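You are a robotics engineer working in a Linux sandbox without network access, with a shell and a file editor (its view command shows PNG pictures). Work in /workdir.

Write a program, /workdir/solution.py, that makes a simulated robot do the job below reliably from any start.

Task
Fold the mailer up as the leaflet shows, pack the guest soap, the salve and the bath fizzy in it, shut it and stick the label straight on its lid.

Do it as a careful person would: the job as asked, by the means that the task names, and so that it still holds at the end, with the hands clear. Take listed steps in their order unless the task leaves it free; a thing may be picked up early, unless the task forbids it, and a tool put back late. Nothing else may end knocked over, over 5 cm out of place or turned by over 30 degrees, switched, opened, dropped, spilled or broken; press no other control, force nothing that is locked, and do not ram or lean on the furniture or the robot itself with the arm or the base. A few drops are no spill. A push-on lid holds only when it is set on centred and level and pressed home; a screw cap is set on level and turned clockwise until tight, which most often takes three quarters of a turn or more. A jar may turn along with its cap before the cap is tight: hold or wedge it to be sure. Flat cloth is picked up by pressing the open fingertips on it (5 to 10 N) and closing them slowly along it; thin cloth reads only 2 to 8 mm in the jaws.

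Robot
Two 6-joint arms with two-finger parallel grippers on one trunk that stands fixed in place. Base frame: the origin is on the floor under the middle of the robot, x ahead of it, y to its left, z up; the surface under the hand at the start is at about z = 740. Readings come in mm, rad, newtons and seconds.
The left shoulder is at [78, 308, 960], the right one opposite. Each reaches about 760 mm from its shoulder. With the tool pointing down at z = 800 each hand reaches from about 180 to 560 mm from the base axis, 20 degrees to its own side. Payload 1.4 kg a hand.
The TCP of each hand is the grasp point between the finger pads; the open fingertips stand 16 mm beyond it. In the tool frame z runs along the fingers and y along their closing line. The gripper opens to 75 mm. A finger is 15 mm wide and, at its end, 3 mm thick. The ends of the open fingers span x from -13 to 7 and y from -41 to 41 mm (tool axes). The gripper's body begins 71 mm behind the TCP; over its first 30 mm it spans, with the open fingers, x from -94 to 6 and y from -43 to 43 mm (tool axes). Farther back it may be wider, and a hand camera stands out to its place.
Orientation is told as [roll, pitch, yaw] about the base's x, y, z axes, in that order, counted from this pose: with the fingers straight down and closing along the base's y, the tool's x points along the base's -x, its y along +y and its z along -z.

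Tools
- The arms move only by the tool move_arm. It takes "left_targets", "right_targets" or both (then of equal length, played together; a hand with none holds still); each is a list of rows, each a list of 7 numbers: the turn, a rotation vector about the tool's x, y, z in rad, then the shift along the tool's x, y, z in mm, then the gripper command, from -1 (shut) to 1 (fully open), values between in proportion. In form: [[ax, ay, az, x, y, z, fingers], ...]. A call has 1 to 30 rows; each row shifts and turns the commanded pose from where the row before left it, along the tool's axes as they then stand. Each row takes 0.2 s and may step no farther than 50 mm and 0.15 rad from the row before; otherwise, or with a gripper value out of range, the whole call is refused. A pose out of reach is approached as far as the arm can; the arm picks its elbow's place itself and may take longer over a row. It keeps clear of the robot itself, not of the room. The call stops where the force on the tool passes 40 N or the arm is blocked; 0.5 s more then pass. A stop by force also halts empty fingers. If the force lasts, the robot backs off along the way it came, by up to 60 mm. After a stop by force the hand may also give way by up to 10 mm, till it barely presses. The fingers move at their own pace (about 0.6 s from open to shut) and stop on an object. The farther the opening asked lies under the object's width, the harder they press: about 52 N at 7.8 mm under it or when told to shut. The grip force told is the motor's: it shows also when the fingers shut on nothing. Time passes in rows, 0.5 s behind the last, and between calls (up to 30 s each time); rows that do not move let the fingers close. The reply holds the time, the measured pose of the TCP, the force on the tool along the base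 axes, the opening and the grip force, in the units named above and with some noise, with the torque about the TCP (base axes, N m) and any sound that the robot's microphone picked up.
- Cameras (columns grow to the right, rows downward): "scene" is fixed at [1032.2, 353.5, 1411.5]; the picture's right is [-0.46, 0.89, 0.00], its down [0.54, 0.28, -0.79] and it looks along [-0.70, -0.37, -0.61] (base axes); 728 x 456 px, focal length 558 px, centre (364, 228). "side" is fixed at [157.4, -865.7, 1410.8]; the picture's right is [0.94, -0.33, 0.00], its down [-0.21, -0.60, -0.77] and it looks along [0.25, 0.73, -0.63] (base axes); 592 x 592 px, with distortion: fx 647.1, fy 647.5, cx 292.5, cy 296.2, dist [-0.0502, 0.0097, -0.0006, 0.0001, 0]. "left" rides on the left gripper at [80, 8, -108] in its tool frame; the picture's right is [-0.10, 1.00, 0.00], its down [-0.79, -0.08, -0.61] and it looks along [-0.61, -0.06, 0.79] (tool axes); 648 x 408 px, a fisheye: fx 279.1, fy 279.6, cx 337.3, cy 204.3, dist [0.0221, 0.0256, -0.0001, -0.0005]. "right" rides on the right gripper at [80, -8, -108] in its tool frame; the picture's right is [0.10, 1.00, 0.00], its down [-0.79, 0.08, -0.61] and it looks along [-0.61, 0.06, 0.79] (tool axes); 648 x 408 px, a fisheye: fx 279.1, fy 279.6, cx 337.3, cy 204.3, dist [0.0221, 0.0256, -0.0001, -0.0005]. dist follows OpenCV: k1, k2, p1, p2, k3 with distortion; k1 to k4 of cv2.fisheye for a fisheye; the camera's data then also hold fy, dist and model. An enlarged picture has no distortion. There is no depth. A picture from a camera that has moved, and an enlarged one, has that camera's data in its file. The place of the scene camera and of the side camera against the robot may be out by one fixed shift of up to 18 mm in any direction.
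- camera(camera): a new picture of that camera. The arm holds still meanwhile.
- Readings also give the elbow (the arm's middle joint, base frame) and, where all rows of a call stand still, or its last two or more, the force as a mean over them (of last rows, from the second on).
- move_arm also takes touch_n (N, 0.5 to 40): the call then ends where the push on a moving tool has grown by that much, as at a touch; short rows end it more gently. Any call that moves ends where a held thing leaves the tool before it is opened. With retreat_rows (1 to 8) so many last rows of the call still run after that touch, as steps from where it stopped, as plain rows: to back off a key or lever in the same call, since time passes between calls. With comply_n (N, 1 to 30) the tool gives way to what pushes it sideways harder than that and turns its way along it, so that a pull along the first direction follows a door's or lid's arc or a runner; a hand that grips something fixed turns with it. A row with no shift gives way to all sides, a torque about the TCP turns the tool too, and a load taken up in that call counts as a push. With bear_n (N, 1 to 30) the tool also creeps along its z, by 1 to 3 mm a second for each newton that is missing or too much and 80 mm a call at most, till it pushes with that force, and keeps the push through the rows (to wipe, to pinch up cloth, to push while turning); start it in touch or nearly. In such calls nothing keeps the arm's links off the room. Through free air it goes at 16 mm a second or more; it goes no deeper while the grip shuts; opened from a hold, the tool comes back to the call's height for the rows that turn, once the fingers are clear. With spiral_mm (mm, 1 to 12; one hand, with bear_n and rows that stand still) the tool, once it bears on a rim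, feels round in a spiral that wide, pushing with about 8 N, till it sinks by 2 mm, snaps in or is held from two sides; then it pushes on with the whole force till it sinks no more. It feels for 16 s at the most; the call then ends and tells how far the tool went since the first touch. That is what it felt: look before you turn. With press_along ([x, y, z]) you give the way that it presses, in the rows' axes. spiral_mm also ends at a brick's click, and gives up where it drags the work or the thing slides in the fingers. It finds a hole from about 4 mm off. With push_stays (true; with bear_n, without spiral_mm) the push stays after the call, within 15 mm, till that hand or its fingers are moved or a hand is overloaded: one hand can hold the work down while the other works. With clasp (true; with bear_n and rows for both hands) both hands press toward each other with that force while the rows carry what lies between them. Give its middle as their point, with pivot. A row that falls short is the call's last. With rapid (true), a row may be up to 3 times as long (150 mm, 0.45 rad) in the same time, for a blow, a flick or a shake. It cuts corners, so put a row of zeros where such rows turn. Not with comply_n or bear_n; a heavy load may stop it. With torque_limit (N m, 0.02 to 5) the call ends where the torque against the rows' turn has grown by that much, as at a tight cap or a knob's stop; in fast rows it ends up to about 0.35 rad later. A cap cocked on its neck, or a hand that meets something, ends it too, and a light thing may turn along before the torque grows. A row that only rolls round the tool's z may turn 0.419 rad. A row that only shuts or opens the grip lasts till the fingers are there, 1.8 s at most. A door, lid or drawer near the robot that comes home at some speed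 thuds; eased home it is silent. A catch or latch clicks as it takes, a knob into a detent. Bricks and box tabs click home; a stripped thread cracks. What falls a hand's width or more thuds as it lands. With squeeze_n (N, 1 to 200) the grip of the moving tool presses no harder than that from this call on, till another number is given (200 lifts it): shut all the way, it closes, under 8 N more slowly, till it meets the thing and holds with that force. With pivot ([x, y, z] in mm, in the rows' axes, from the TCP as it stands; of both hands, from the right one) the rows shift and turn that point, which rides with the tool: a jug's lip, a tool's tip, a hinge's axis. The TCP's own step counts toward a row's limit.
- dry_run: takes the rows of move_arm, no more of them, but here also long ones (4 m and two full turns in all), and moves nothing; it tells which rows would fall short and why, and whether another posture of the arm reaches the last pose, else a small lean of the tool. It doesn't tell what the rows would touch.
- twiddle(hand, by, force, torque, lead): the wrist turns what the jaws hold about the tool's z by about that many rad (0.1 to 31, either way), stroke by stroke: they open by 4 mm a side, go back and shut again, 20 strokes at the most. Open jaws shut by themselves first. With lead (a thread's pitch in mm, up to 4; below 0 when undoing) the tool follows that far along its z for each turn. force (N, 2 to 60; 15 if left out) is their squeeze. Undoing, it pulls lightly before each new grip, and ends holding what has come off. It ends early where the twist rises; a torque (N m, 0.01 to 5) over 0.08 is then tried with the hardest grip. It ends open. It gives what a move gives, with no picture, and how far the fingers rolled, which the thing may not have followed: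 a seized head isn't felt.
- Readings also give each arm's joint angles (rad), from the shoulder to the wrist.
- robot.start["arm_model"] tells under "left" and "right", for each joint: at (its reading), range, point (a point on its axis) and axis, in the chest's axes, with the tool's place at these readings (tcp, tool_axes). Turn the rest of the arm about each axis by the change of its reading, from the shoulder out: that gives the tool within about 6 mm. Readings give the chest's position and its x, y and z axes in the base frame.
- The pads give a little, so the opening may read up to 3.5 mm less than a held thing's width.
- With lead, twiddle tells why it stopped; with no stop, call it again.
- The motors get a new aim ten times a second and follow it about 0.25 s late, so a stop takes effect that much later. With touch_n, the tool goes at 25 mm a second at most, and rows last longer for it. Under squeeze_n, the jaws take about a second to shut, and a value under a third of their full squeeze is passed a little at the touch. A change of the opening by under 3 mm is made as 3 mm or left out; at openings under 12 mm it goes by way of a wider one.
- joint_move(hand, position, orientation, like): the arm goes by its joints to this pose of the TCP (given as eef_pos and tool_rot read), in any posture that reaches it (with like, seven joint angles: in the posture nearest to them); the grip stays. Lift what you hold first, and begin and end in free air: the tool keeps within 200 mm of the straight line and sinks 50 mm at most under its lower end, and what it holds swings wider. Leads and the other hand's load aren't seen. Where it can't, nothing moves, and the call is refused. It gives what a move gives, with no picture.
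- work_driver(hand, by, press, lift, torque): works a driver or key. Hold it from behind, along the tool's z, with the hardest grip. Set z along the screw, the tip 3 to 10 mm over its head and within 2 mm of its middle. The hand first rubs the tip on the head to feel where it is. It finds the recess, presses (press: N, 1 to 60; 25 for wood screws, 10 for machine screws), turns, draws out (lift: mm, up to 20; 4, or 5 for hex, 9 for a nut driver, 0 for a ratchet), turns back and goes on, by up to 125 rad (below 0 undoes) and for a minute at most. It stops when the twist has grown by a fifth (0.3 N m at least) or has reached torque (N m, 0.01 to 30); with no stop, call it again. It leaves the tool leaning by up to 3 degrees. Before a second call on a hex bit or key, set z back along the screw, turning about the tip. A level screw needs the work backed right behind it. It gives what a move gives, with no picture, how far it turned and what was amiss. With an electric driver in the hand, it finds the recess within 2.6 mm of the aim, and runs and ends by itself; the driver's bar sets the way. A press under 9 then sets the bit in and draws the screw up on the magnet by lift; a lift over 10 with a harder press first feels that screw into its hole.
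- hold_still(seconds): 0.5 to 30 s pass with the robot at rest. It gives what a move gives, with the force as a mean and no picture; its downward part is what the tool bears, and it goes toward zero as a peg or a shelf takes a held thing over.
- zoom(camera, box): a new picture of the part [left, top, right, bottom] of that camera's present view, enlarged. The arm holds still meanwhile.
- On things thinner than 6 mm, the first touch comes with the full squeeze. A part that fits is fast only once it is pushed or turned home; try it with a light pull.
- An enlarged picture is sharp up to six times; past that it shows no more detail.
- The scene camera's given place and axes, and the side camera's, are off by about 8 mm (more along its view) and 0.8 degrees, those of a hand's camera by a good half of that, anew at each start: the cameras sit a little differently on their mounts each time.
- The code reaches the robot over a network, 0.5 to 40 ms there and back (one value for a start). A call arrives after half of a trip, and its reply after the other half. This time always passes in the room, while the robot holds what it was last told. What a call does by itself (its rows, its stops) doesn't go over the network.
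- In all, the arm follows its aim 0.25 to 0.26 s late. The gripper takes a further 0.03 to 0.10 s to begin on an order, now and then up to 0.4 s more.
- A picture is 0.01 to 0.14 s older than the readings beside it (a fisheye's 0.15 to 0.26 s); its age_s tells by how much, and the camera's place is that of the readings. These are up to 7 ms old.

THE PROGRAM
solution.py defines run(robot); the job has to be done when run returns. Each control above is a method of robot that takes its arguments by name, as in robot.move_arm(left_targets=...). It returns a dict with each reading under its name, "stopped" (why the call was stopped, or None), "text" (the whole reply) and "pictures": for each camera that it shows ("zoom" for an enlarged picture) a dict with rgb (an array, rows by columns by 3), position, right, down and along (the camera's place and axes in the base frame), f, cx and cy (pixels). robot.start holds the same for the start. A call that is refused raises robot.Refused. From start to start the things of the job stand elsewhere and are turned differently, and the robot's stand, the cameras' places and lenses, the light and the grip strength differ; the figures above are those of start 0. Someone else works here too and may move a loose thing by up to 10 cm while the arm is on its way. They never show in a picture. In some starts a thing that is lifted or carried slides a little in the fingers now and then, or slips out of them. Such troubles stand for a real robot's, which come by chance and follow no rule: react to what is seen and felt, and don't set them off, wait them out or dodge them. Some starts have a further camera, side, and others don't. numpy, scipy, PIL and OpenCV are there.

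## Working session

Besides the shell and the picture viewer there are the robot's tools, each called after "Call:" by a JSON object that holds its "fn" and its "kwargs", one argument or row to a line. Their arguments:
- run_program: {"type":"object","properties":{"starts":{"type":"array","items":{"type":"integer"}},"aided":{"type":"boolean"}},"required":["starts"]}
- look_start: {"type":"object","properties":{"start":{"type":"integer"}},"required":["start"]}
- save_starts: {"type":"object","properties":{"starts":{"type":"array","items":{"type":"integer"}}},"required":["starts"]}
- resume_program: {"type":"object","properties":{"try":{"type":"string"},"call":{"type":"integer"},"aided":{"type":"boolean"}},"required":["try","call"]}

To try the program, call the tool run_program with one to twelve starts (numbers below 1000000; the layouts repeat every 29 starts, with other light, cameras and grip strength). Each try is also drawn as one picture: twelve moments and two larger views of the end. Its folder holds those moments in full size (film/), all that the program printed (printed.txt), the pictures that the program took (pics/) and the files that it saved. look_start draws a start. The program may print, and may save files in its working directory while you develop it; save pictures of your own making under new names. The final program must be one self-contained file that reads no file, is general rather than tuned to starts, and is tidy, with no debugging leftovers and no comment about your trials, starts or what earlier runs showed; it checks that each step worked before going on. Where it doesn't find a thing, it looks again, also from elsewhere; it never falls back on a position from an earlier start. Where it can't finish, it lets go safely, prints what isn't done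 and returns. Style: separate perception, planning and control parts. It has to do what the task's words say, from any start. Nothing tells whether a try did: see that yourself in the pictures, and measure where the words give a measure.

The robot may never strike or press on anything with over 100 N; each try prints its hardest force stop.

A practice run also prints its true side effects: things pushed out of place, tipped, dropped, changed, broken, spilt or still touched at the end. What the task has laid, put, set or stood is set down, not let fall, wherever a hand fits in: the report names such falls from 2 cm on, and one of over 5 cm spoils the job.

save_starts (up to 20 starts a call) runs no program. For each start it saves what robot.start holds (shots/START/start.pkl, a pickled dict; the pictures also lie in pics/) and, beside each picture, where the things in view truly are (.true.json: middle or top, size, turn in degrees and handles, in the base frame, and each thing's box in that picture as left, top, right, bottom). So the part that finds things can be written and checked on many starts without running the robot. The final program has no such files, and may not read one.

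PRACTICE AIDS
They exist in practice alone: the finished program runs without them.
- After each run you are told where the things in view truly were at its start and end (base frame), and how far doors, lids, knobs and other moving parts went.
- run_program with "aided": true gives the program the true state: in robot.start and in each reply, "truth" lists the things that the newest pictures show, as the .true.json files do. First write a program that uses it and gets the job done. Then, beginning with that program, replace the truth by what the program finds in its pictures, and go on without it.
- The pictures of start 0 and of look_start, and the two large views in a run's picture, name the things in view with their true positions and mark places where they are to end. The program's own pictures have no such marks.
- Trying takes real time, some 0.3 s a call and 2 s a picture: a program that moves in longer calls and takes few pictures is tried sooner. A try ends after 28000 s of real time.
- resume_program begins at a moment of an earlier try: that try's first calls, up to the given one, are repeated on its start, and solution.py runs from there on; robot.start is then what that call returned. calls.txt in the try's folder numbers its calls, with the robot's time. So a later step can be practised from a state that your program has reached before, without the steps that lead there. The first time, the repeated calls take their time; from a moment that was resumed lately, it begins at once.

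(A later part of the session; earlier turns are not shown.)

View /workdir/tmp/m.png

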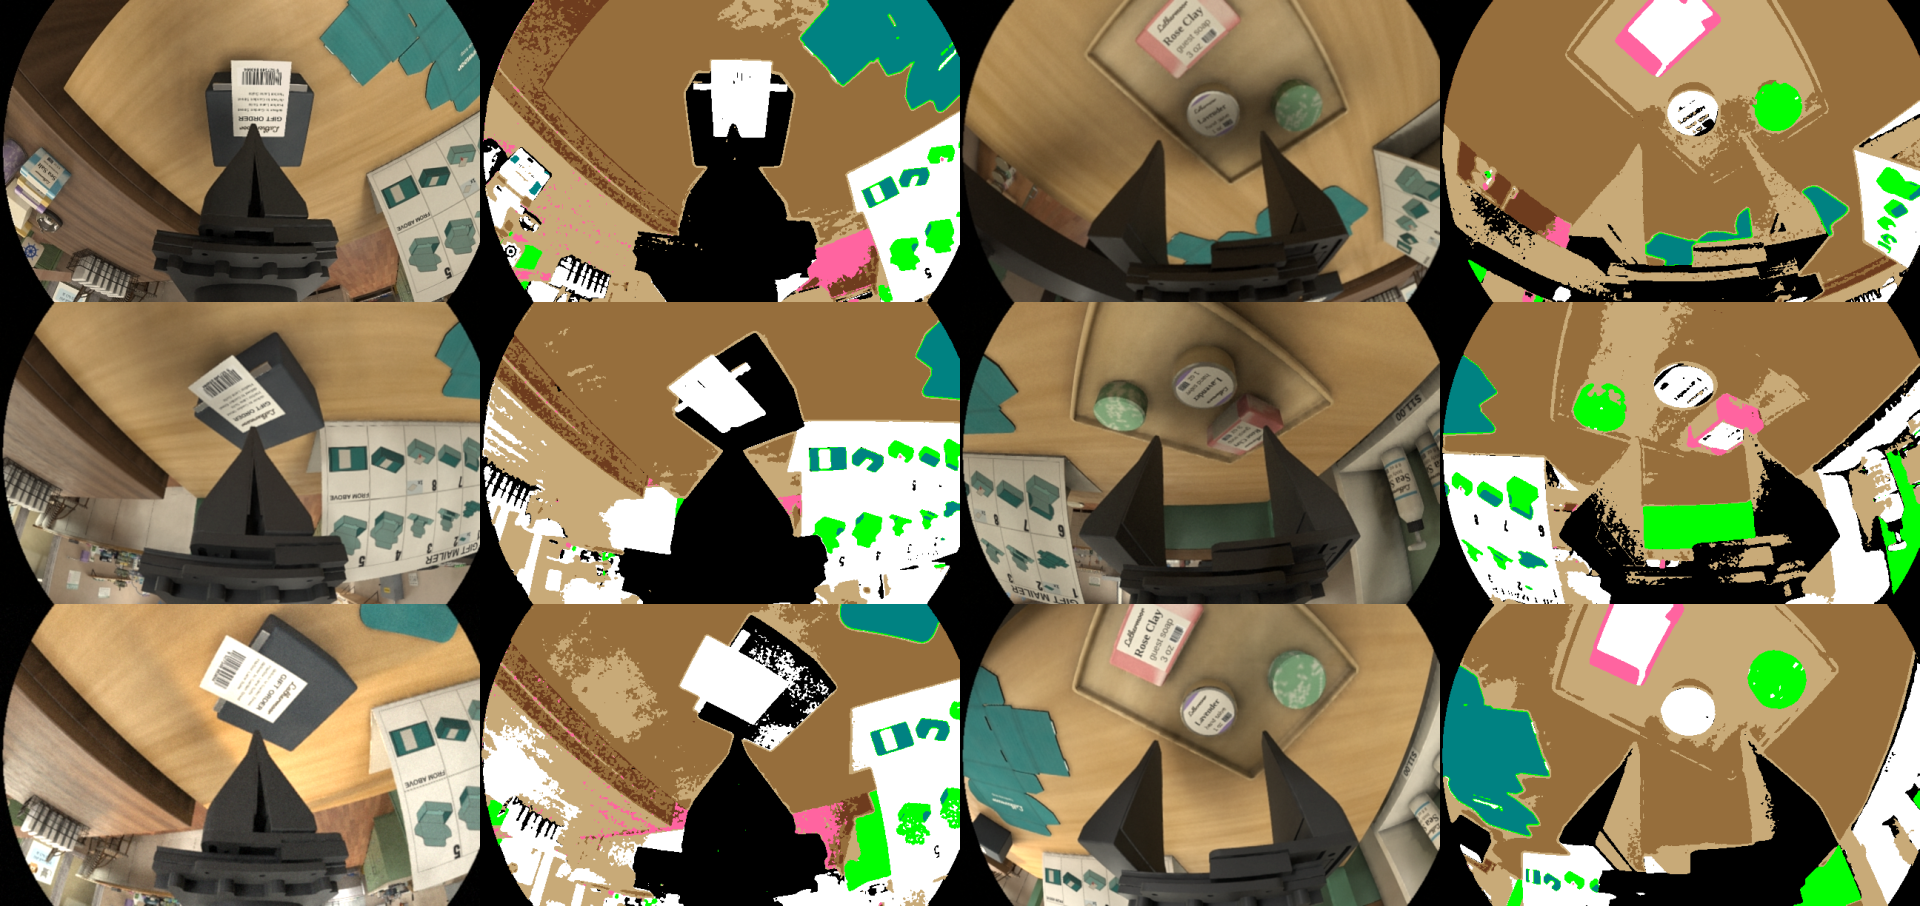

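```bash
cd /workdir && cat > tmp/c2.py <<'EOF'
from vw import *
import json
for s in range(20):
    T={}
    for f in glob.glob(f'shots/{s}/pics/*.true.json'):
        d=json.load(open(f)); d=d if isinstance(d,list) else d.get('things',d)
        for t in d: T[t['name']]=t
    if s==0: print([k for k in T if 'mailer' not in k])
    t=[T[k] for k in T if 'leaf' in k or 'instr' in k]
    print(s,[(x['centre'],x['yaw'],x.get('size')) for x in t])
    if not t and s>1: break
V=load('runs/074_start7'); print([v.tag for v in V])
EOF
./py tmp/c2.py
```

```text
['guest soap', 'salve', 'bath fizzy', 'label', 'body lotion bottle', 'body wash bottle']
0 []
1 []
2 []
['survey scene', 'survey right', 'survey left', 'survey side', 'survey left', 'survey left', 'survey left', 'survey left', 'survey left', 'survey left', 'survey left', 'survey left', 'survey left', 'survey right', 'survey right', 'survey right', 'survey right', 'survey right', 'survey right', 'survey right', 'survey right', 'survey right', 'survey scene', 'survey side', 'over left', 'over right', 'hover guest soap', 'hover salve', 'hover bath fizzy']
```

```bash
cd /workdir && python - <<'EOF'
import re
s=open('src/30_view.py').read()
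a=s.index('def sample(image'); b=s.index('class Outline:')
s=s[:a].rstrip()+'''

    @functools.cached_property
    def colours(self):
        """The name of each pixel's colour."""
        rgb = cv2.GaussianBlur(self.rgb, (0, 0), 0.8) + 4
        hues = 100 * np.log(rgb[..., ::2] / rgb[..., 1:2])
        names, centres = zip(*PALETTE)
        colours = np.array(names)[cdist(hues.reshape(-1, 2), centres).argmin(1)].reshape(hues.shape[:2])
        colours[(colours == "white") & (rgb[..., 1] < 128)] = "grey"
        colours[rgb[..., 1] < np.where(np.isin(colours, ("grey", "wood")), 55, 22)] = "black"
        return colours

    def evidence(self, inside, outside):
        """1 where a pixel has a colour of the thing, -1 where it has one of its background."""
        return np.isin(self.colours, inside.split()).astype(np.float32) - np.isin(self.colours, outside.split())


def sample(image, pixels):
    """Interpolated values of an image at a two-dimensional array of pixels."""
    pixels = np.asarray(pixels, np.float32)
    return cv2.remap(image, pixels[..., 0], pixels[..., 1], cv2.INTER_LINEAR)


def is_teal(rgb):
    red, green, blue = np.moveaxis(rgb, -1, 0)
    return (green > 1.2 * red) & (blue > 1.12 * red) & (green - red > 9) & (blue > 0.8 * green)


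def is_wood(rgb):
    red, green, blue = np.moveaxis(rgb, -1, 0)
    return (red > 1.25 * blue) & (red > 1.03 * green) & (green > 1.05 * blue) & (red > 45)


def white_balance(view):
    """The gains that give the wooden table its usual colour in a camera's pictures."""
    pixels = view.pixels(table_grid(10)[30:58, 35:115])
    colours = sample(view.rgb, pixels)[view.shows(pixels)]
    return WOOD / np.median(np.vstack([WOOD, colours[is_wood(colours)]]), 0)


'''+s[b:]
s=s.replace('''class View:
''','''WOOD = np.array([175, 140, 89], np.float32)
# Hues, as 100 times the logarithms of red and of blue over green.
PALETTE = (("wood", (22, -45)), ("wood", (15, -31)), ("wood", (42, -48)), ("teal", (-55, -9)),
           ("green", (-14, -28)), ("pink", (33, -17)), ("white", (3, -8)))


class View:
''',1)
a=s.index('def find_blank'); b=s.index('def teal_borders')
s=s[:a]+'''def find_shape(views, colours, distance, height=0.0, yaws=(0,), allowed=lambda x, y: True):
    """Where, roughly, a level shape lies that has this signed distance function, and how well it shows (up to 1)."""
    step, half = 5, 60
    grid = table_grid(step, TABLE_Z + height)
    votes, weights = 0.0, 1e-3
    for view in views:
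        pixels, rays = view.pixels(grid), grid - view.pose[:3, 3]
        weight = view.shows(pixels) * view.focal.prod() * np.abs(rays[..., 2]) / np.linalg.norm(rays, axis=-1) ** 3
        votes, weights = votes + weight * sample(view.evidence(*colours), pixels), weights + weight
    votes = np.pad(votes / weights, half).astype(np.float32)
    offsets = step * np.stack(np.mgrid[-half:half + 1, -half:half + 1], -1)
    best = (None, -np.inf)
    for yaw in yaws:
        distances = distance(offsets @ on_table(0, 0, yaw)[:2, :2])
        inside, around = distances < 0, (distances > 5) & (distances < 25)
        template = (inside / inside.sum() - around / around.sum()).astype(np.float32) / 2
        scores = cv2.matchTemplate(votes, template, cv2.TM_CCORR) * allowed(grid[..., 0], grid[..., 1])
        cell = np.unravel_index(scores.argmax(), scores.shape)
        if scores[cell] > best[1]:
            best = (on_table(*grid[cell][:2], yaw), scores[cell])
    return best


def find_blank(views):
    return find_shape(views, ("teal", "wood"), OUTLINE.distance, yaws=range(-180, 180, 3))


'''+s[b:]
open('src/30_view.py','w').write(s)
open('src/32_things.py','w').write('''def rim(corners, z, step=12.0):
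    """Points along a level polygon, so close that a fisheye doesn't bend the lines between them."""
    corners = np.asarray(corners, float)
    points = np.vstack([np.linspace(a, b, 1 + int(np.linalg.norm(b - a) / step), endpoint=False)
                        for a, b in zip(corners, np.roll(corners, -1, 0))])
    return np.c_[points, np.full(len(points), z)]


def rectangle(x, y):
    return [(x, y), (-x, y), (-x, -y), (x, -y)]


class Silhouette:
    """Tells how well a body, given as rims, covers what has its colours in some pictures."""

    def __init__(self, views, colours):
        self.views = [(view, view.evidence(*colours)) for view in views]

    def covered(self, rims):
        points, ends = np.vstack(rims), np.cumsum([len(points) for points in rims])[:-1]
        for view, evidence in self.views:
            mask = np.zeros(evidence.shape, np.uint8)
            for pixels in np.split(np.round(16 * view.pixels(points)).astype(np.int32), ends):
                cv2.fillPoly(mask, [pixels], 1, shift=4)
            yield evidence[mask.view(bool)]

    def score(self, rims):
        return sum(values.sum() for values in self.covered(rims))

    def share(self, rims):
        """How much of what the body covers, but for what hides it, has its colours."""
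        values = np.concatenate(list(self.covered(rims)))
        return (values > 0).sum() / max(np.count_nonzero(values), len(values) / 3, 100)


def climb(merit, start, steps, halvings=4):
    """The top of a function, found by steps along each axis that get ever shorter."""
    best, top = np.array(start, float), merit(np.array(start, float))
    for scale in 0.5 ** np.arange(halvings + 1):
        origin = None
        while origin is not best:
            origin = best
            for step in [*np.diag(steps), *-np.diag(steps), None]:
                trial = 2 * best - origin if step is None else best + scale * step
                value = merit(trial)
                if value > top:
                    best, top = trial, value
    return best


def moved(frame, x, y, turn):
    return frame @ pose((x, y, 0), rotation((0, 0, np.radians(turn))))


DISC = arc(0, 0, 24, 0, 345, 24)
LOOKS = {"guest soap": (("pink white grey", "wood"), [rim(rectangle(35, 24), z) for z in range(0, 25, 3)]),
         "salve": (("white grey", "wood"), [rim(DISC, 22)]),
         "bath fizzy": (("green", "wood"), [rim(DISC, z) for z in range(1, 23, 3)]),
         "label": (("white", "wood grey black"), [rim(rectangle(30, 45), 0)])}


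def fit_thing(views, name, guess, turns=(0,)):
    """A good's or the label's frame, from its outline near a guess; None if it doesn't show there."""
    colours, rims = LOOKS[name]
    silhouette = Silhouette(views, colours)

    def body(change):
        return [apply(moved(guess, *change), points) for points in rims]

    def merit(change):
        return silhouette.score(body(change))

    best = max((climb(merit, (0, 0, turn), (8, 8, 8)) for turn in turns), key=merit)
    return moved(guess, *best) if silhouette.share(body(best)) > 0.7 else None


def find_goods(views):
    """The frames of those goods that the pictures show on the tray's side of the table."""
    goods = {}
    for name, colour, radius in (("bath fizzy", "green", 22), ("guest soap", "pink", 40), ("salve", "white", 20)):
        def allowed(x, y):
            spans = [np.hypot(x - frame[0, 3], y - frame[1, 3]) for frame in goods.values()]
            return np.all([y > 0, y < 520, x > 130, x < 780, *((span > 40) & (span < 260) for span in spans)], 0)

        guess, _ = find_shape(views, (colour, "wood"), lambda points: np.linalg.norm(points, axis=-1) - radius,
                              TRAY_FLOOR + 20, allowed=allowed)
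        frame = fit_thing(views, name, guess @ pose((0, 0, TRAY_FLOOR)), (0, 45, 90, 135) if name == "guest soap" else (0,))
        if frame is not None:
            goods[name] = frame
    return goods


def find_label(views):
    guess, _ = find_shape(views, ("white", "grey black"), lambda points: box_distance(points, 0, (30, 45)),
                          LABEL_HEIGHT, range(-150, -29, 10), lambda x, y: (y < -200) & (y > -650) & (x > 200) & (x < 730))
    return fit_thing(views, "label", guess @ pose((0, 0, LABEL_HEIGHT)))


def find_leaflet(views, blank):
    """The frame at the foot of the white board that stands behind the blank."""
    far = apply(blank, PANELS["tuck"].samples())[:, 0].max()
    return find_shape(views, ("white grey", "wood"), lambda points: box_distance(points, (0, 15), (205, 15)),
                      yaws=range(-110, -69, 2), allowed=lambda x, y: (x > far - 20) & (np.abs(y - blank[1, 3]) < 250))[0]


''')
EOF
cat > tmp/c3.py <<'EOF'
from vw import *
def views(s,run='074'):
    V=load(f'runs/{run}_start{s}'); st=pickle.load(open(f'shots/{s}/start.pkl','rb'))
    T={c:white_balance(View(p)) for c,p in st['pictures'].items()}
    for v in V: v.cam='left' if 'hover' in v.tag else v.tag.split()[-1]; v.rgb=v.rgb*T[v.cam]
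    return V
L=pickle.load(open('tmp/layouts.pkl','rb'))
def err(f,true,G,sym=180):
    if f is None: return None
    d=place_of(f)-place_of(G@true); d[2]=(d[2]+sym/2)%sym-sym/2; return d.round(1).tolist()[:3 if sym>1 else 2]
if __name__=='__main__':
  ims=[]
  for s in (0,2,7,9,17,18):
    V=views(s); G=V[5].box@inverse(L[s]['box']); H=[v for v in V if v.cam in HANDS and 'survey' in v.tag]
    TG={n:on_table(*p[:2],y) for n,(p,y) in L[s]['goods'].items()}
    for tag,W in(('rest',H[:2]),('over',[v for v in V if v.tag[:4]=='over'])):
        t=time.time(); g=find_goods([v for v in W if v.cam=='left']); l=find_label([v for v in W if v.cam=='right'])
        print(s,tag,[err(g.get(n),TG[n],G,180 if 'soap' in n else 1) for n in GOODS],err(l,L[s]['label'],G),round(time.time()-t,1))
    print('  hover',[err(fit_thing([v for v in V if v.tag=='hover '+n],n,G@TG[n]@pose((5,5,5))),TG[n],G,180 if 'soap' in n else 1) for n in GOODS])
    lf=find_leaflet(H,V[5].box); print('  leaflet',place_of(lf))
    g=table_grid(2.5); acc=0; w=1e-9
    for v in H:
        p=v.pixels(g); c=sample(v.rgb,p); k=(v.shows(p)*(c[...,1]>55)/np.linalg.norm(g-v.pose[:3,3],axis=-1)**3)[...,None]*1e6; acc=acc+k*c; w=w+k
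    im=np.ascontiguousarray(acc/w); P=(apply(lf,[(-210,0,0),(210,0,0)])[:,1::-1]+(750,0))/2.5; cv2.line(im,*[tuple(map(int,p)) for p in P],(255,0,0),1); ims.append(im[::-1,::-1])
  montage(ims,3,600)
EOF
./py tmp/c3.py
```

```text
0 rest [None, [-7.9, 1.5], [0.1, -0.4]] [1.7, 0.9, 0.6] 0.2
0 over [[-2.0, 1.6, 0.1], [-3.9, 0.5], [-0.9, 1.6]] [4.0, 1.3, 1.1] 0.2
  hover [[-2.3, 2.8, 0.5], [-1.0, 0.1], [-1.1, 3.5]]
  leaflet [ 640. -225.  -88.]
2 rest [[5.0, -2.3, -3.2], [-1.7, 2.1], [2.4, 1.4]] [-0.2, -1.0, -0.2] 0.2
2 over [[2.5, 0.7, -1.2], [2.3, 0.6], [4.4, -1.6]] [0.6, -1.6, -0.2] 0.2
  hover [[5.0, 0.7, -1.5], [3.0, -1.0], [4.8, 1.1]]
  leaflet [ 675. -275.  -88.]
7 rest [[-466.7, -31.7, -47.4], None, None] [-4.1, -3.3, -1.4] 0.2
7 over [[7.3, -3.7, 4.6], [5.1, -5.7], [4.6, -4.4]] [3.2, -8.2, -0.9] 0.2
  hover [[16.8, -3.8, -1.0], [4.6, -2.3], [8.8, -3.9]]
  leaflet [ 750. -165.  -96.]
9 rest [[-0.9, 0.4, 1.7], [-1.1, -1.4], [-0.6, 0.9]] [2.9, 0.7, 0.7] 0.2
9 over [[-1.9, 2.9, 2.7], [-3.1, 1.1], [-0.6, 0.9]] [3.5, 1.6, 0.2] 0.2
  hover [[-0.1, 0.5, 0.0], [-3.0, -0.9], [-1.5, -0.6]]
  leaflet [ 645. -120.  -78.]
17 rest [[-3.8, 2.4, 3.6], [-2.7, 3.4], [-2.1, 4.4]] [-0.0, 3.5, -1.4] 0.2
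17 over [[-2.3, 2.9, 2.1], [-0.7, 2.9], [-1.1, 3.9]] [1.2, 0.4, 0.1] 0.2
  hover [[1.4, 0.7, 0.5], [1.0, 2.0], [1.5, 2.8]]
  leaflet [ 580. -165.  -92.]
18 rest [None, None, [0.5, 2.0]] [0.5, -2.0, 2.3] 0.2
18 over [[-2.3, 2.9, 0.3], [-3.1, 1.2], [-4.5, 4.0]] [1.8, -1.4, 0.3] 0.3
  hover [[-6.5, 1.2, -1.0], [-3.6, 1.8], [-6.5, 2.7]]
  leaflet [780.  15. -84.]
```

View /workdir/tmp/m.png

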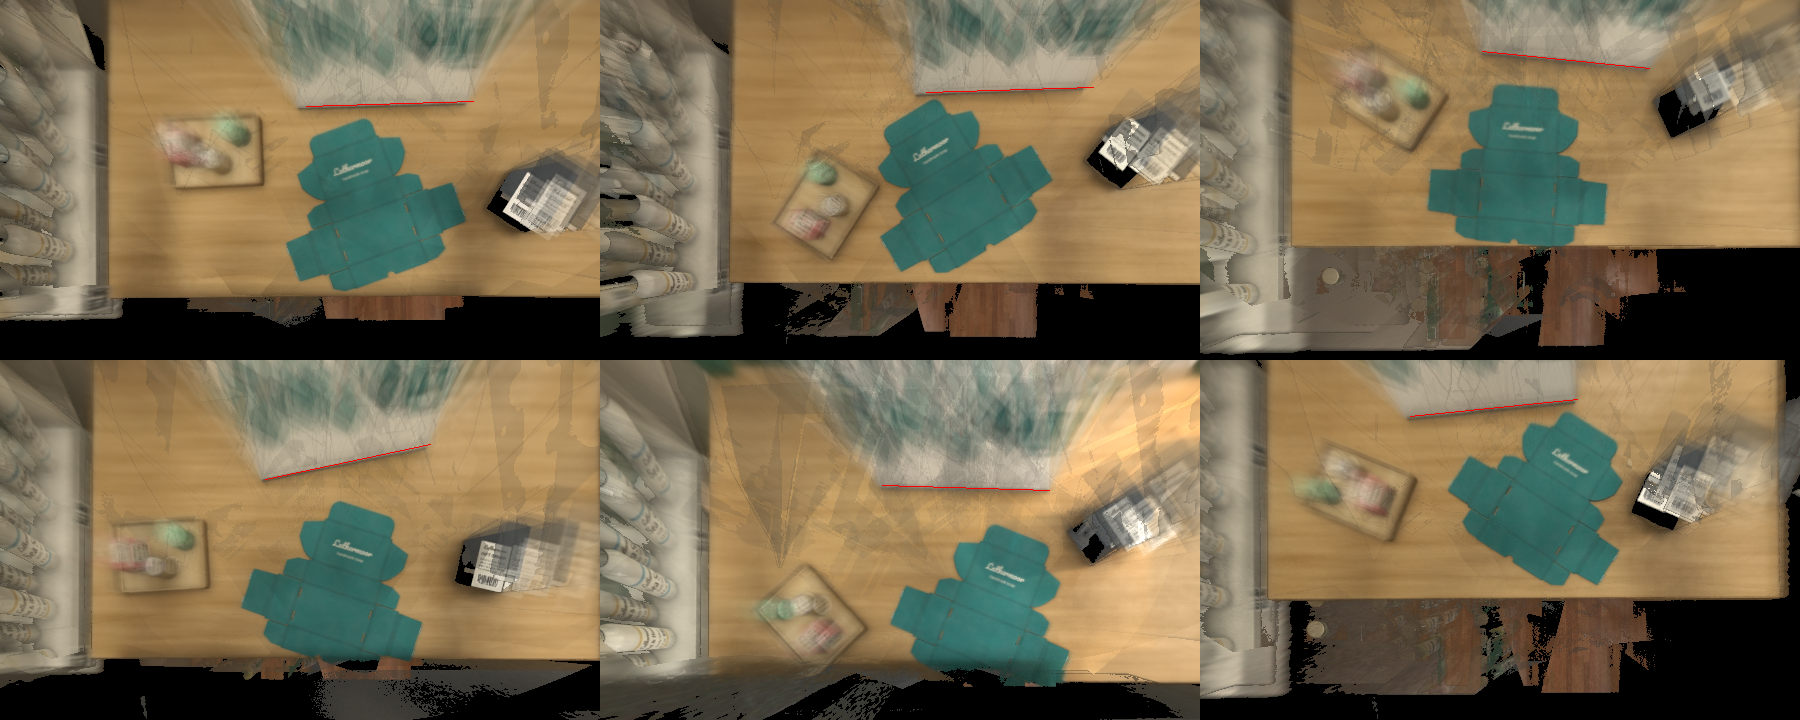

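```bash
cd /workdir && cat >> vw.py <<'EOF'
import io
class Up(pickle.Unpickler):
    def persistent_load(s,n): return getattr(lib,n)
def ck(path): return Up(io.BytesIO(pickle.load(open(path,'rb'))['blob'])).load()
L=pickle.load(open('/workdir/tmp/layouts.pkl','rb'))
EOF
cat > tmp/c4.py <<'EOF'
from vw import *
for s in (7,17,18,0):
    j=ck(f'runs/074_start{s}/ck_survey.pkl'); M=j.rig.models; print(s,place_of(j.box)-place_of(L[s]['box']))
    for h in HANDS: print('  ',h,' | '.join(' '.join(f'{x:.2f}' for x in r) for r in M[h].errors.reshape(5,6)))
    if s in(7,17):
      for h,r,seen in j.sightings:
        g=inverse(j.box@seen)@M[h].camera_on(M[h].true_pose(r)); print('    ',h[0],apply(g,(0,0,150))-(0,0,150),150*rotation_vector(g[:3,:3]))
EOF
./py tmp/c4.py
```

```text
7 [-16.   -2.1   0.4]
   left -0.02 0.31 0.86 1.33 -1.40 2.67 | 0.00 0.02 0.01 0.47 -0.09 -0.00 | -0.00 0.00 0.00 0.14 0.20 -0.00 | -4.44 -3.22 0.17 -0.18 -0.68 -0.01 | -0.55 -1.48 8.13 -0.21 0.15 0.08
   right -0.07 0.46 -0.74 4.64 -1.06 -2.96 | -0.00 -0.01 0.07 0.46 -0.30 0.00 | -0.00 0.00 -0.00 0.13 0.10 -0.00 | 4.44 -3.22 -0.17 -0.23 0.19 -0.04 | -1.16 -3.87 7.66 -0.26 -0.14 -0.12
     l [ 0.5 -0.7 -0. ] [ 0.2 -0.1  0.1]
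     l [ 1.2  0.5 -0.3] [ 0.   0.1 -0.2]
     l [-0.2 -0.3  0.2] [ 0.2 -0.4 -0.1]
     l [0.2 0.  0.1] [ 0.1 -0.2  0.5]
     l [-0.4  0.1 -0.6] [-0.5 -0.   0.6]
     l [0.1 0.1 0.6] [ 0.1  0.4 -0.3]
     l [-0.5 -0.  -0.5] [ 0.1 -0.1 -0.1]
     l [ 0.1  0.4 -0.1] [-0.2  0.2 -0.1]
     l [-0.6 -0.2  0.4] [ 0.1  0.1 -0.2]
     r [-1.5  0.3  0.2] [ 0.5 -0.1  0.2]
     r [-0.2 -0.4  0.1] [0.2 0.3 0.3]
     r [-0.1  0.1  0.2] [0.6 0.1 0.1]
     r [ 0.4 -0.3  0.5] [-0.1 -0.  -0.1]
     r [ 1.1 -0.8 -1.1] [-0.2  0.1 -0.8]
     r [ 0.1  0.3 -0.5] [ 0.  -0.5  0.1]
     r [ 1.5 -1.7 -1.1] [ 0.2  0.4 -0.3]
     r [-0.3  0.8  0.1] [-0.5  0.   0.2]
     r [-0.8  3.2  0.9] [-0.5 -0.2  0.1]
17 [-8.6 -0.9  0.4]
   left -0.38 1.16 -0.44 3.94 -0.29 0.15 | -0.00 0.01 0.09 0.26 -0.06 0.00 | -0.00 0.00 -0.00 0.03 0.04 -0.00 | 6.52 0.04 0.92 -0.06 -0.35 -0.24 | 1.01 -3.13 9.28 0.35 0.11 0.01
   right -0.29 0.76 1.01 -0.76 -2.43 -2.85 | -0.00 0.01 -0.05 0.08 -0.03 -0.00 | 0.00 0.00 0.00 0.23 0.18 0.00 | -6.52 0.04 -1.16 -0.20 -1.20 -0.19 | -4.24 0.59 0.57 -0.12 -0.08 0.13
     l [ 1.8 -0.7  0.2] [0.  0.4 0.2]
     l [ 0.4 -0.7  0. ] [-0.2  0.1 -0.2]
     l [ 0.1  1.  -0. ] [0.3 0.  0.2]
     l [0.4 0.2 0.1] [-0.1 -0.5 -0. ]
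     l [ 0.2 -0.3 -0.6] [-0.   0.1  0.4]
     l [-0.3  0.2 -0.2] [ 0.4  0.2 -0.2]
     l [-1.6  5.1  0.9] [-0.2  0.1 -0.6]
     l [-1.4 -0.6 -0.3] [-0.2 -0.7  0.1]
     r [0.2 0.1 0.5] [ 0.1 -0.3 -0.1]
     r [0.  0.6 0.1] [ 0.2 -0.8  0.3]
     r [-0.7 -0.5 -0.4] [-0.1 -0.1 -0.1]
     r [0.5 0.2 0. ] [ 0.2 -0.2 -0.2]
     r [0.3 0.3 0. ] [ 0.2  0.6 -0.4]
     r [-1.1 -0.1 -0.1] [-0.3  0.1  0.2]
     r [-0.2 -0.4 -0.3] [-0.5 -0.3  0.2]
     r [ 0.3 -0.5  0.1] [-0.2  0.3 -0.1]
     r [ 0.3  0.3 -0. ] [0.5 0.5 0.1]
18 [ 2.9  2.4 -0.3]
   left 0.19 -0.02 0.17 -0.41 2.48 1.61 | -0.00 0.03 -0.03 0.54 0.02 -0.00 | -0.00 -0.00 0.00 0.15 0.09 0.00 | 1.38 1.62 0.56 -0.05 -0.19 0.12 | -0.12 5.08 9.96 0.39 -0.17 -0.16
   right 0.21 0.08 -0.05 -1.37 0.80 0.55 | 0.00 0.04 -0.01 0.42 0.09 -0.00 | -0.00 0.00 -0.00 0.21 0.16 0.00 | -1.38 1.62 -1.29 0.03 -0.59 0.13 | -0.78 -1.29 -0.61 0.52 -0.59 -0.35
0 [ 6.5  3.6 -0.1]
   left -0.11 0.19 -0.29 1.53 1.49 -2.64 | -0.00 0.04 0.07 0.49 0.09 0.00 | 0.00 0.00 -0.00 0.03 0.06 -0.00 | 10.01 1.10 -1.52 0.16 -0.50 -0.07 | -0.63 -4.76 1.66 0.45 0.19 0.28
   right -0.00 -0.68 0.52 -4.80 -0.88 2.04 | -0.00 0.06 -0.02 0.17 0.14 -0.00 | -0.00 -0.00 0.00 0.18 0.20 0.00 | -10.01 1.10 0.28 -0.49 -0.34 -0.00 | -1.03 1.80 -5.09 -0.10 -0.03 0.13
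```

```bash
cd /workdir && cat > tmp/c5.py <<'EOF'
from c3 import *
ims=[]
for s in (0,2,7,9,17,18):
    V=views(s)
    for tag,sides in(('hover salve',(-1,1)),('over left',(0,)),('over right',(0,))):
        v=[v for v in V if v.tag==tag][0]; tip,gap=v.tips[v.cam]
        for sd in sides:
            P=v.pixels(apply(tip,[(6,sd*gap/2,0),(-6,sd*gap/2,0),(8,sd*gap/2,-29)])); c=P[0].round().astype(int)
            im=cv2.resize(v.rgb[c[1]-12:c[1]+28,c[0]-20:c[0]+20],None,fx=6,fy=6,interpolation=cv2.INTER_CUBIC)*1.3
            for p in P: cv2.circle(im,tuple(((p-c+(20,12)+.5)*6).astype(int).tolist()),3,(255,0,0),-1)
            ims.append(im)
montage(ims,8,240)
EOF
./py tmp/c5.py
```

```text
(no output)
```

View /workdir/tmp/m.png

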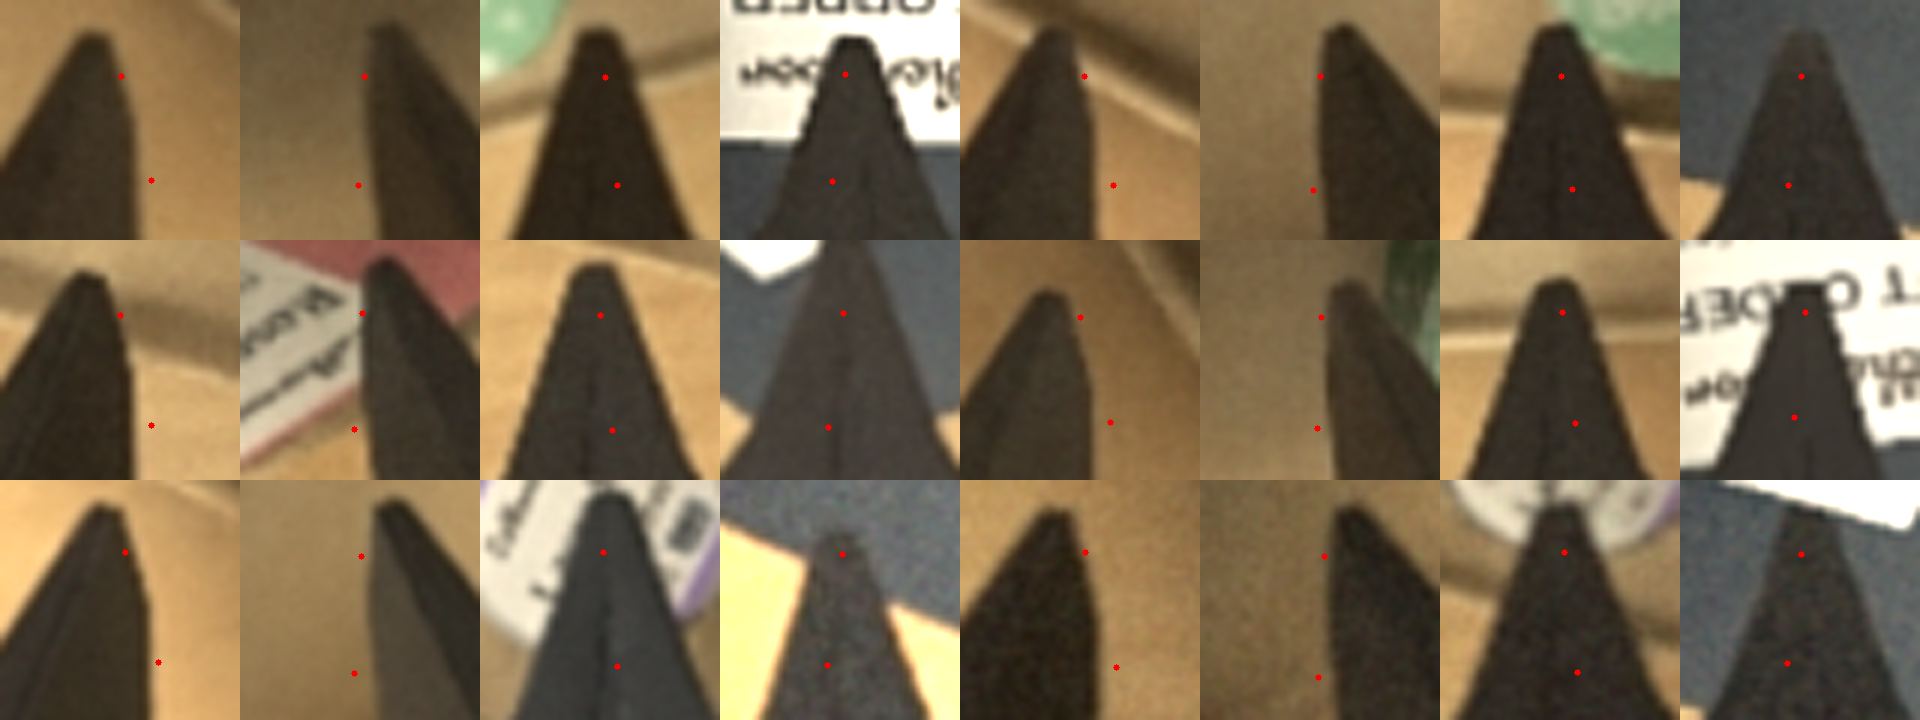

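```bash
cd /workdir && cat > exp/e46.py <<'EOF'
def run(robot):
    job=self=begin(robot); rig=job.rig
    for h in HANDS:
        o=OTHER[h]; s=-SIDE[h]
        a=grip((360,s*20,TABLE_Z+110),180,(0,s*35)); b=grip((360,-s*95,TABLE_Z+70),s*90,(0,-s*75))
        say(joint_margin(h,a),joint_margin(o,b))
        job.travel({h:a}); job.travel({o:grip((330,-s*90,TABLE_Z+140),180,(0,-s*55))}); rig.wait()
        keep(job,o,rig.look(o,apply(rig.tip(h),[(25,0,15),(-60,0,15),(25,0,-65),(-60,0,-65)]))); job.rest(o)
EOF
python build.py exp/e46.py runs/074_start0/ck_survey.pkl
```

```text
resume at call 66
```

Call:
{"fn": "resume_program", "kwargs": {
  "try": "074_start0",
  "call": 66,
  "aided": true
}}

```text
start 0: the program ran to its end; ended at 98 s after 10 calls; force stops 0; side effects: none; picture: runs/075_start0/film.png
truly, at the start (base frame, mm): mailer middle [312.0, -195.0, 741.0], turned -70.0 degrees; guest soap middle [507.0, 251.0, 757.0], turned 5.0 degrees; mailer inside top [316.0, -193.0, 743.0], turned -70.0 degrees; salve middle [477.0, 180.0, 756.0], turned -3.0 degrees; bath fizzy middle [545.0, 135.0, 756.0], turned -178.0 degrees; label middle [348.0, -520.0, 815.0], turned -123.0 degrees; mailer back wall middle [393.0, -166.0, 741.0], turned to -0.0 degrees (shut 90.0, open 0.0); body lotion bottle middle [267.0, 564.0, 842.0], turned 1.0 degrees; body wash bottle middle [385.0, 572.0, 1155.0], turned 0.0 degrees; mailer front wall middle [232.0, -223.0, 741.0], turned to 0.0 degrees (shut 90.0, open 0.0); mailer right outer wall middle [355.0, -315.0, 741.0], turned to -0.0 degrees (shut 90.0, open 0.0); body lotion bottle middle [384.0, 561.0, 842.0], turned -2.0 degrees; body wash bottle middle [326.0, 613.0, 1155.0], turned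 7.0 degrees; mailer right back ear middle [432.0, -279.0, 741.0], turned to 0.0 degrees (shut 90.0, open 0.0); mailer left outer wall middle [269.0, -75.0, 741.0], turned to -0.0 degrees (shut 90.0, open 0.0); mailer left back ear middle [351.0, -54.0, 741.0], turned to 0.0 degrees (shut 90.0, open 0.0)
truly, at the end (base frame, mm): mailer middle [312.0, -195.0, 741.0], turned -70.0 degrees; guest soap middle [507.0, 251.0, 757.0], turned 5.0 degrees; mailer inside top [316.0, -193.0, 743.0], turned -70.0 degrees; salve middle [477.0, 180.0, 756.0], turned -3.0 degrees; bath fizzy middle [545.0, 135.0, 756.0], turned -178.0 degrees; label middle [348.0, -520.0, 815.0], turned -123.0 degrees; mailer left back ear middle [351.0, -54.0, 741.0], turned to 0.0 degrees (shut 90.0, open 0.0); mailer left lid wing middle [436.0, -36.0, 741.0], turned to 0.0 degrees (shut 90.0, open 0.0); mailer left outer wall middle [269.0, -75.0, 741.0], turned to -0.0 degrees (shut 90.0, open 0.0); mailer left wall top middle [259.0, -44.0, 741.0], turned to 0.0 degrees (shut 90.0, open 0.0); mailer left inner wall middle [248.0, -14.0, 741.0], turned to 0.0 degrees (shut 90.0, open 0.0); mailer back wall middle [393.0, -166.0, 741.0], turned to -0.0 degrees (shut 90.0, open 0.0); mailer lid middle [472.0, -138.0, 741.0], turned to -0.0 degrees (shut 90.0, open 0.0); mailer left front ear middle [193.0, -110.0, 741.0], turned to -0.0 degrees (shut 90.0, open 0.0); mailer tuck flap middle [547.0, -111.0, 741.0], turned to -0.0 degrees (shut 90.0, open 0.0); mailer front wall middle [232.0, -223.0, 741.0], turned to 0.0 degrees (shut 90.0, open 0.0)
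truly, parts that move: mailer back wall turns from 90 (shut) to 0 (open) degrees: -0 at the start, -0 to -0 on the way, -0 at the end; mailer front wall turns from 90 (shut) to 0 (open) degrees: 0 at the start, 0 to 0 on the way, 0 at the end; mailer right outer wall turns from 90 (shut) to 0 (open) degrees: -0 at the start, -0 to -0 on the way, -0 at the end; mailer right back ear turns from 90 (shut) to 0 (open) degrees: 0 at the start, 0 to 0 on the way, 0 at the end; mailer left outer wall turns from 90 (shut) to 0 (open) degrees: -0 at the start, -0 to -0 on the way, -0 at the end; mailer left back ear turns from 90 (shut) to 0 (open) degrees: 0 at the start, 0 to 0 on the way, 0 at the end; mailer right front ear turns from 90 (shut) to 0 (open) degrees: -0 at the start, -0 to -0 on the way, -0 at the end; mailer right wall top turns from 90 (shut) to 0 (open) degrees: 0 at the start, 0 to 0 on the way, 0 at the end
```

```bash
cd /workdir && ./last.sh; cat > tmp/c6.py <<'EOF'
from vw import *
ims=[]
for v in load(sorted(glob.glob('runs/*'))[-1]):
    tip=v.tips[OTHER[v.tag]][0]; k=8
    z,x=np.mgrid[-70*k:15*k,-70*k:30*k]/k
    im=sample(v.rgb,v.pixels(apply(tip,np.stack([x,0*x,z],-1))))*1.4
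    for u in range(-70,30,10): cv2.line(im,((u+70)*k,0),((u+70)*k,999),(90,90,255),1); cv2.line(im,(0,(u+70)*k),(999,(u+70)*k),(90,90,255),1)
    P=np.r_[FINGER_OUTLINE[::-1,[1,0]],FINGER_OUTLINE[:,[2,0]]]*(1,-1)
    cv2.polylines(im,[((P+70)*k).astype(np.int32)],False,(255,0,0),1); ims.append(im); print(apply(inverse(tip),v.pose[:3,3]))
montage(ims,2,800)
EOF
./py tmp/c6.py
```

```text
runs/075_start0 13:27
0.8363858553311248 0.06916908905896374
0.8363858553311248 0.06916908905896374
[ 115.4 -238.    45.2]
[118.1 228.7  42.5]
```

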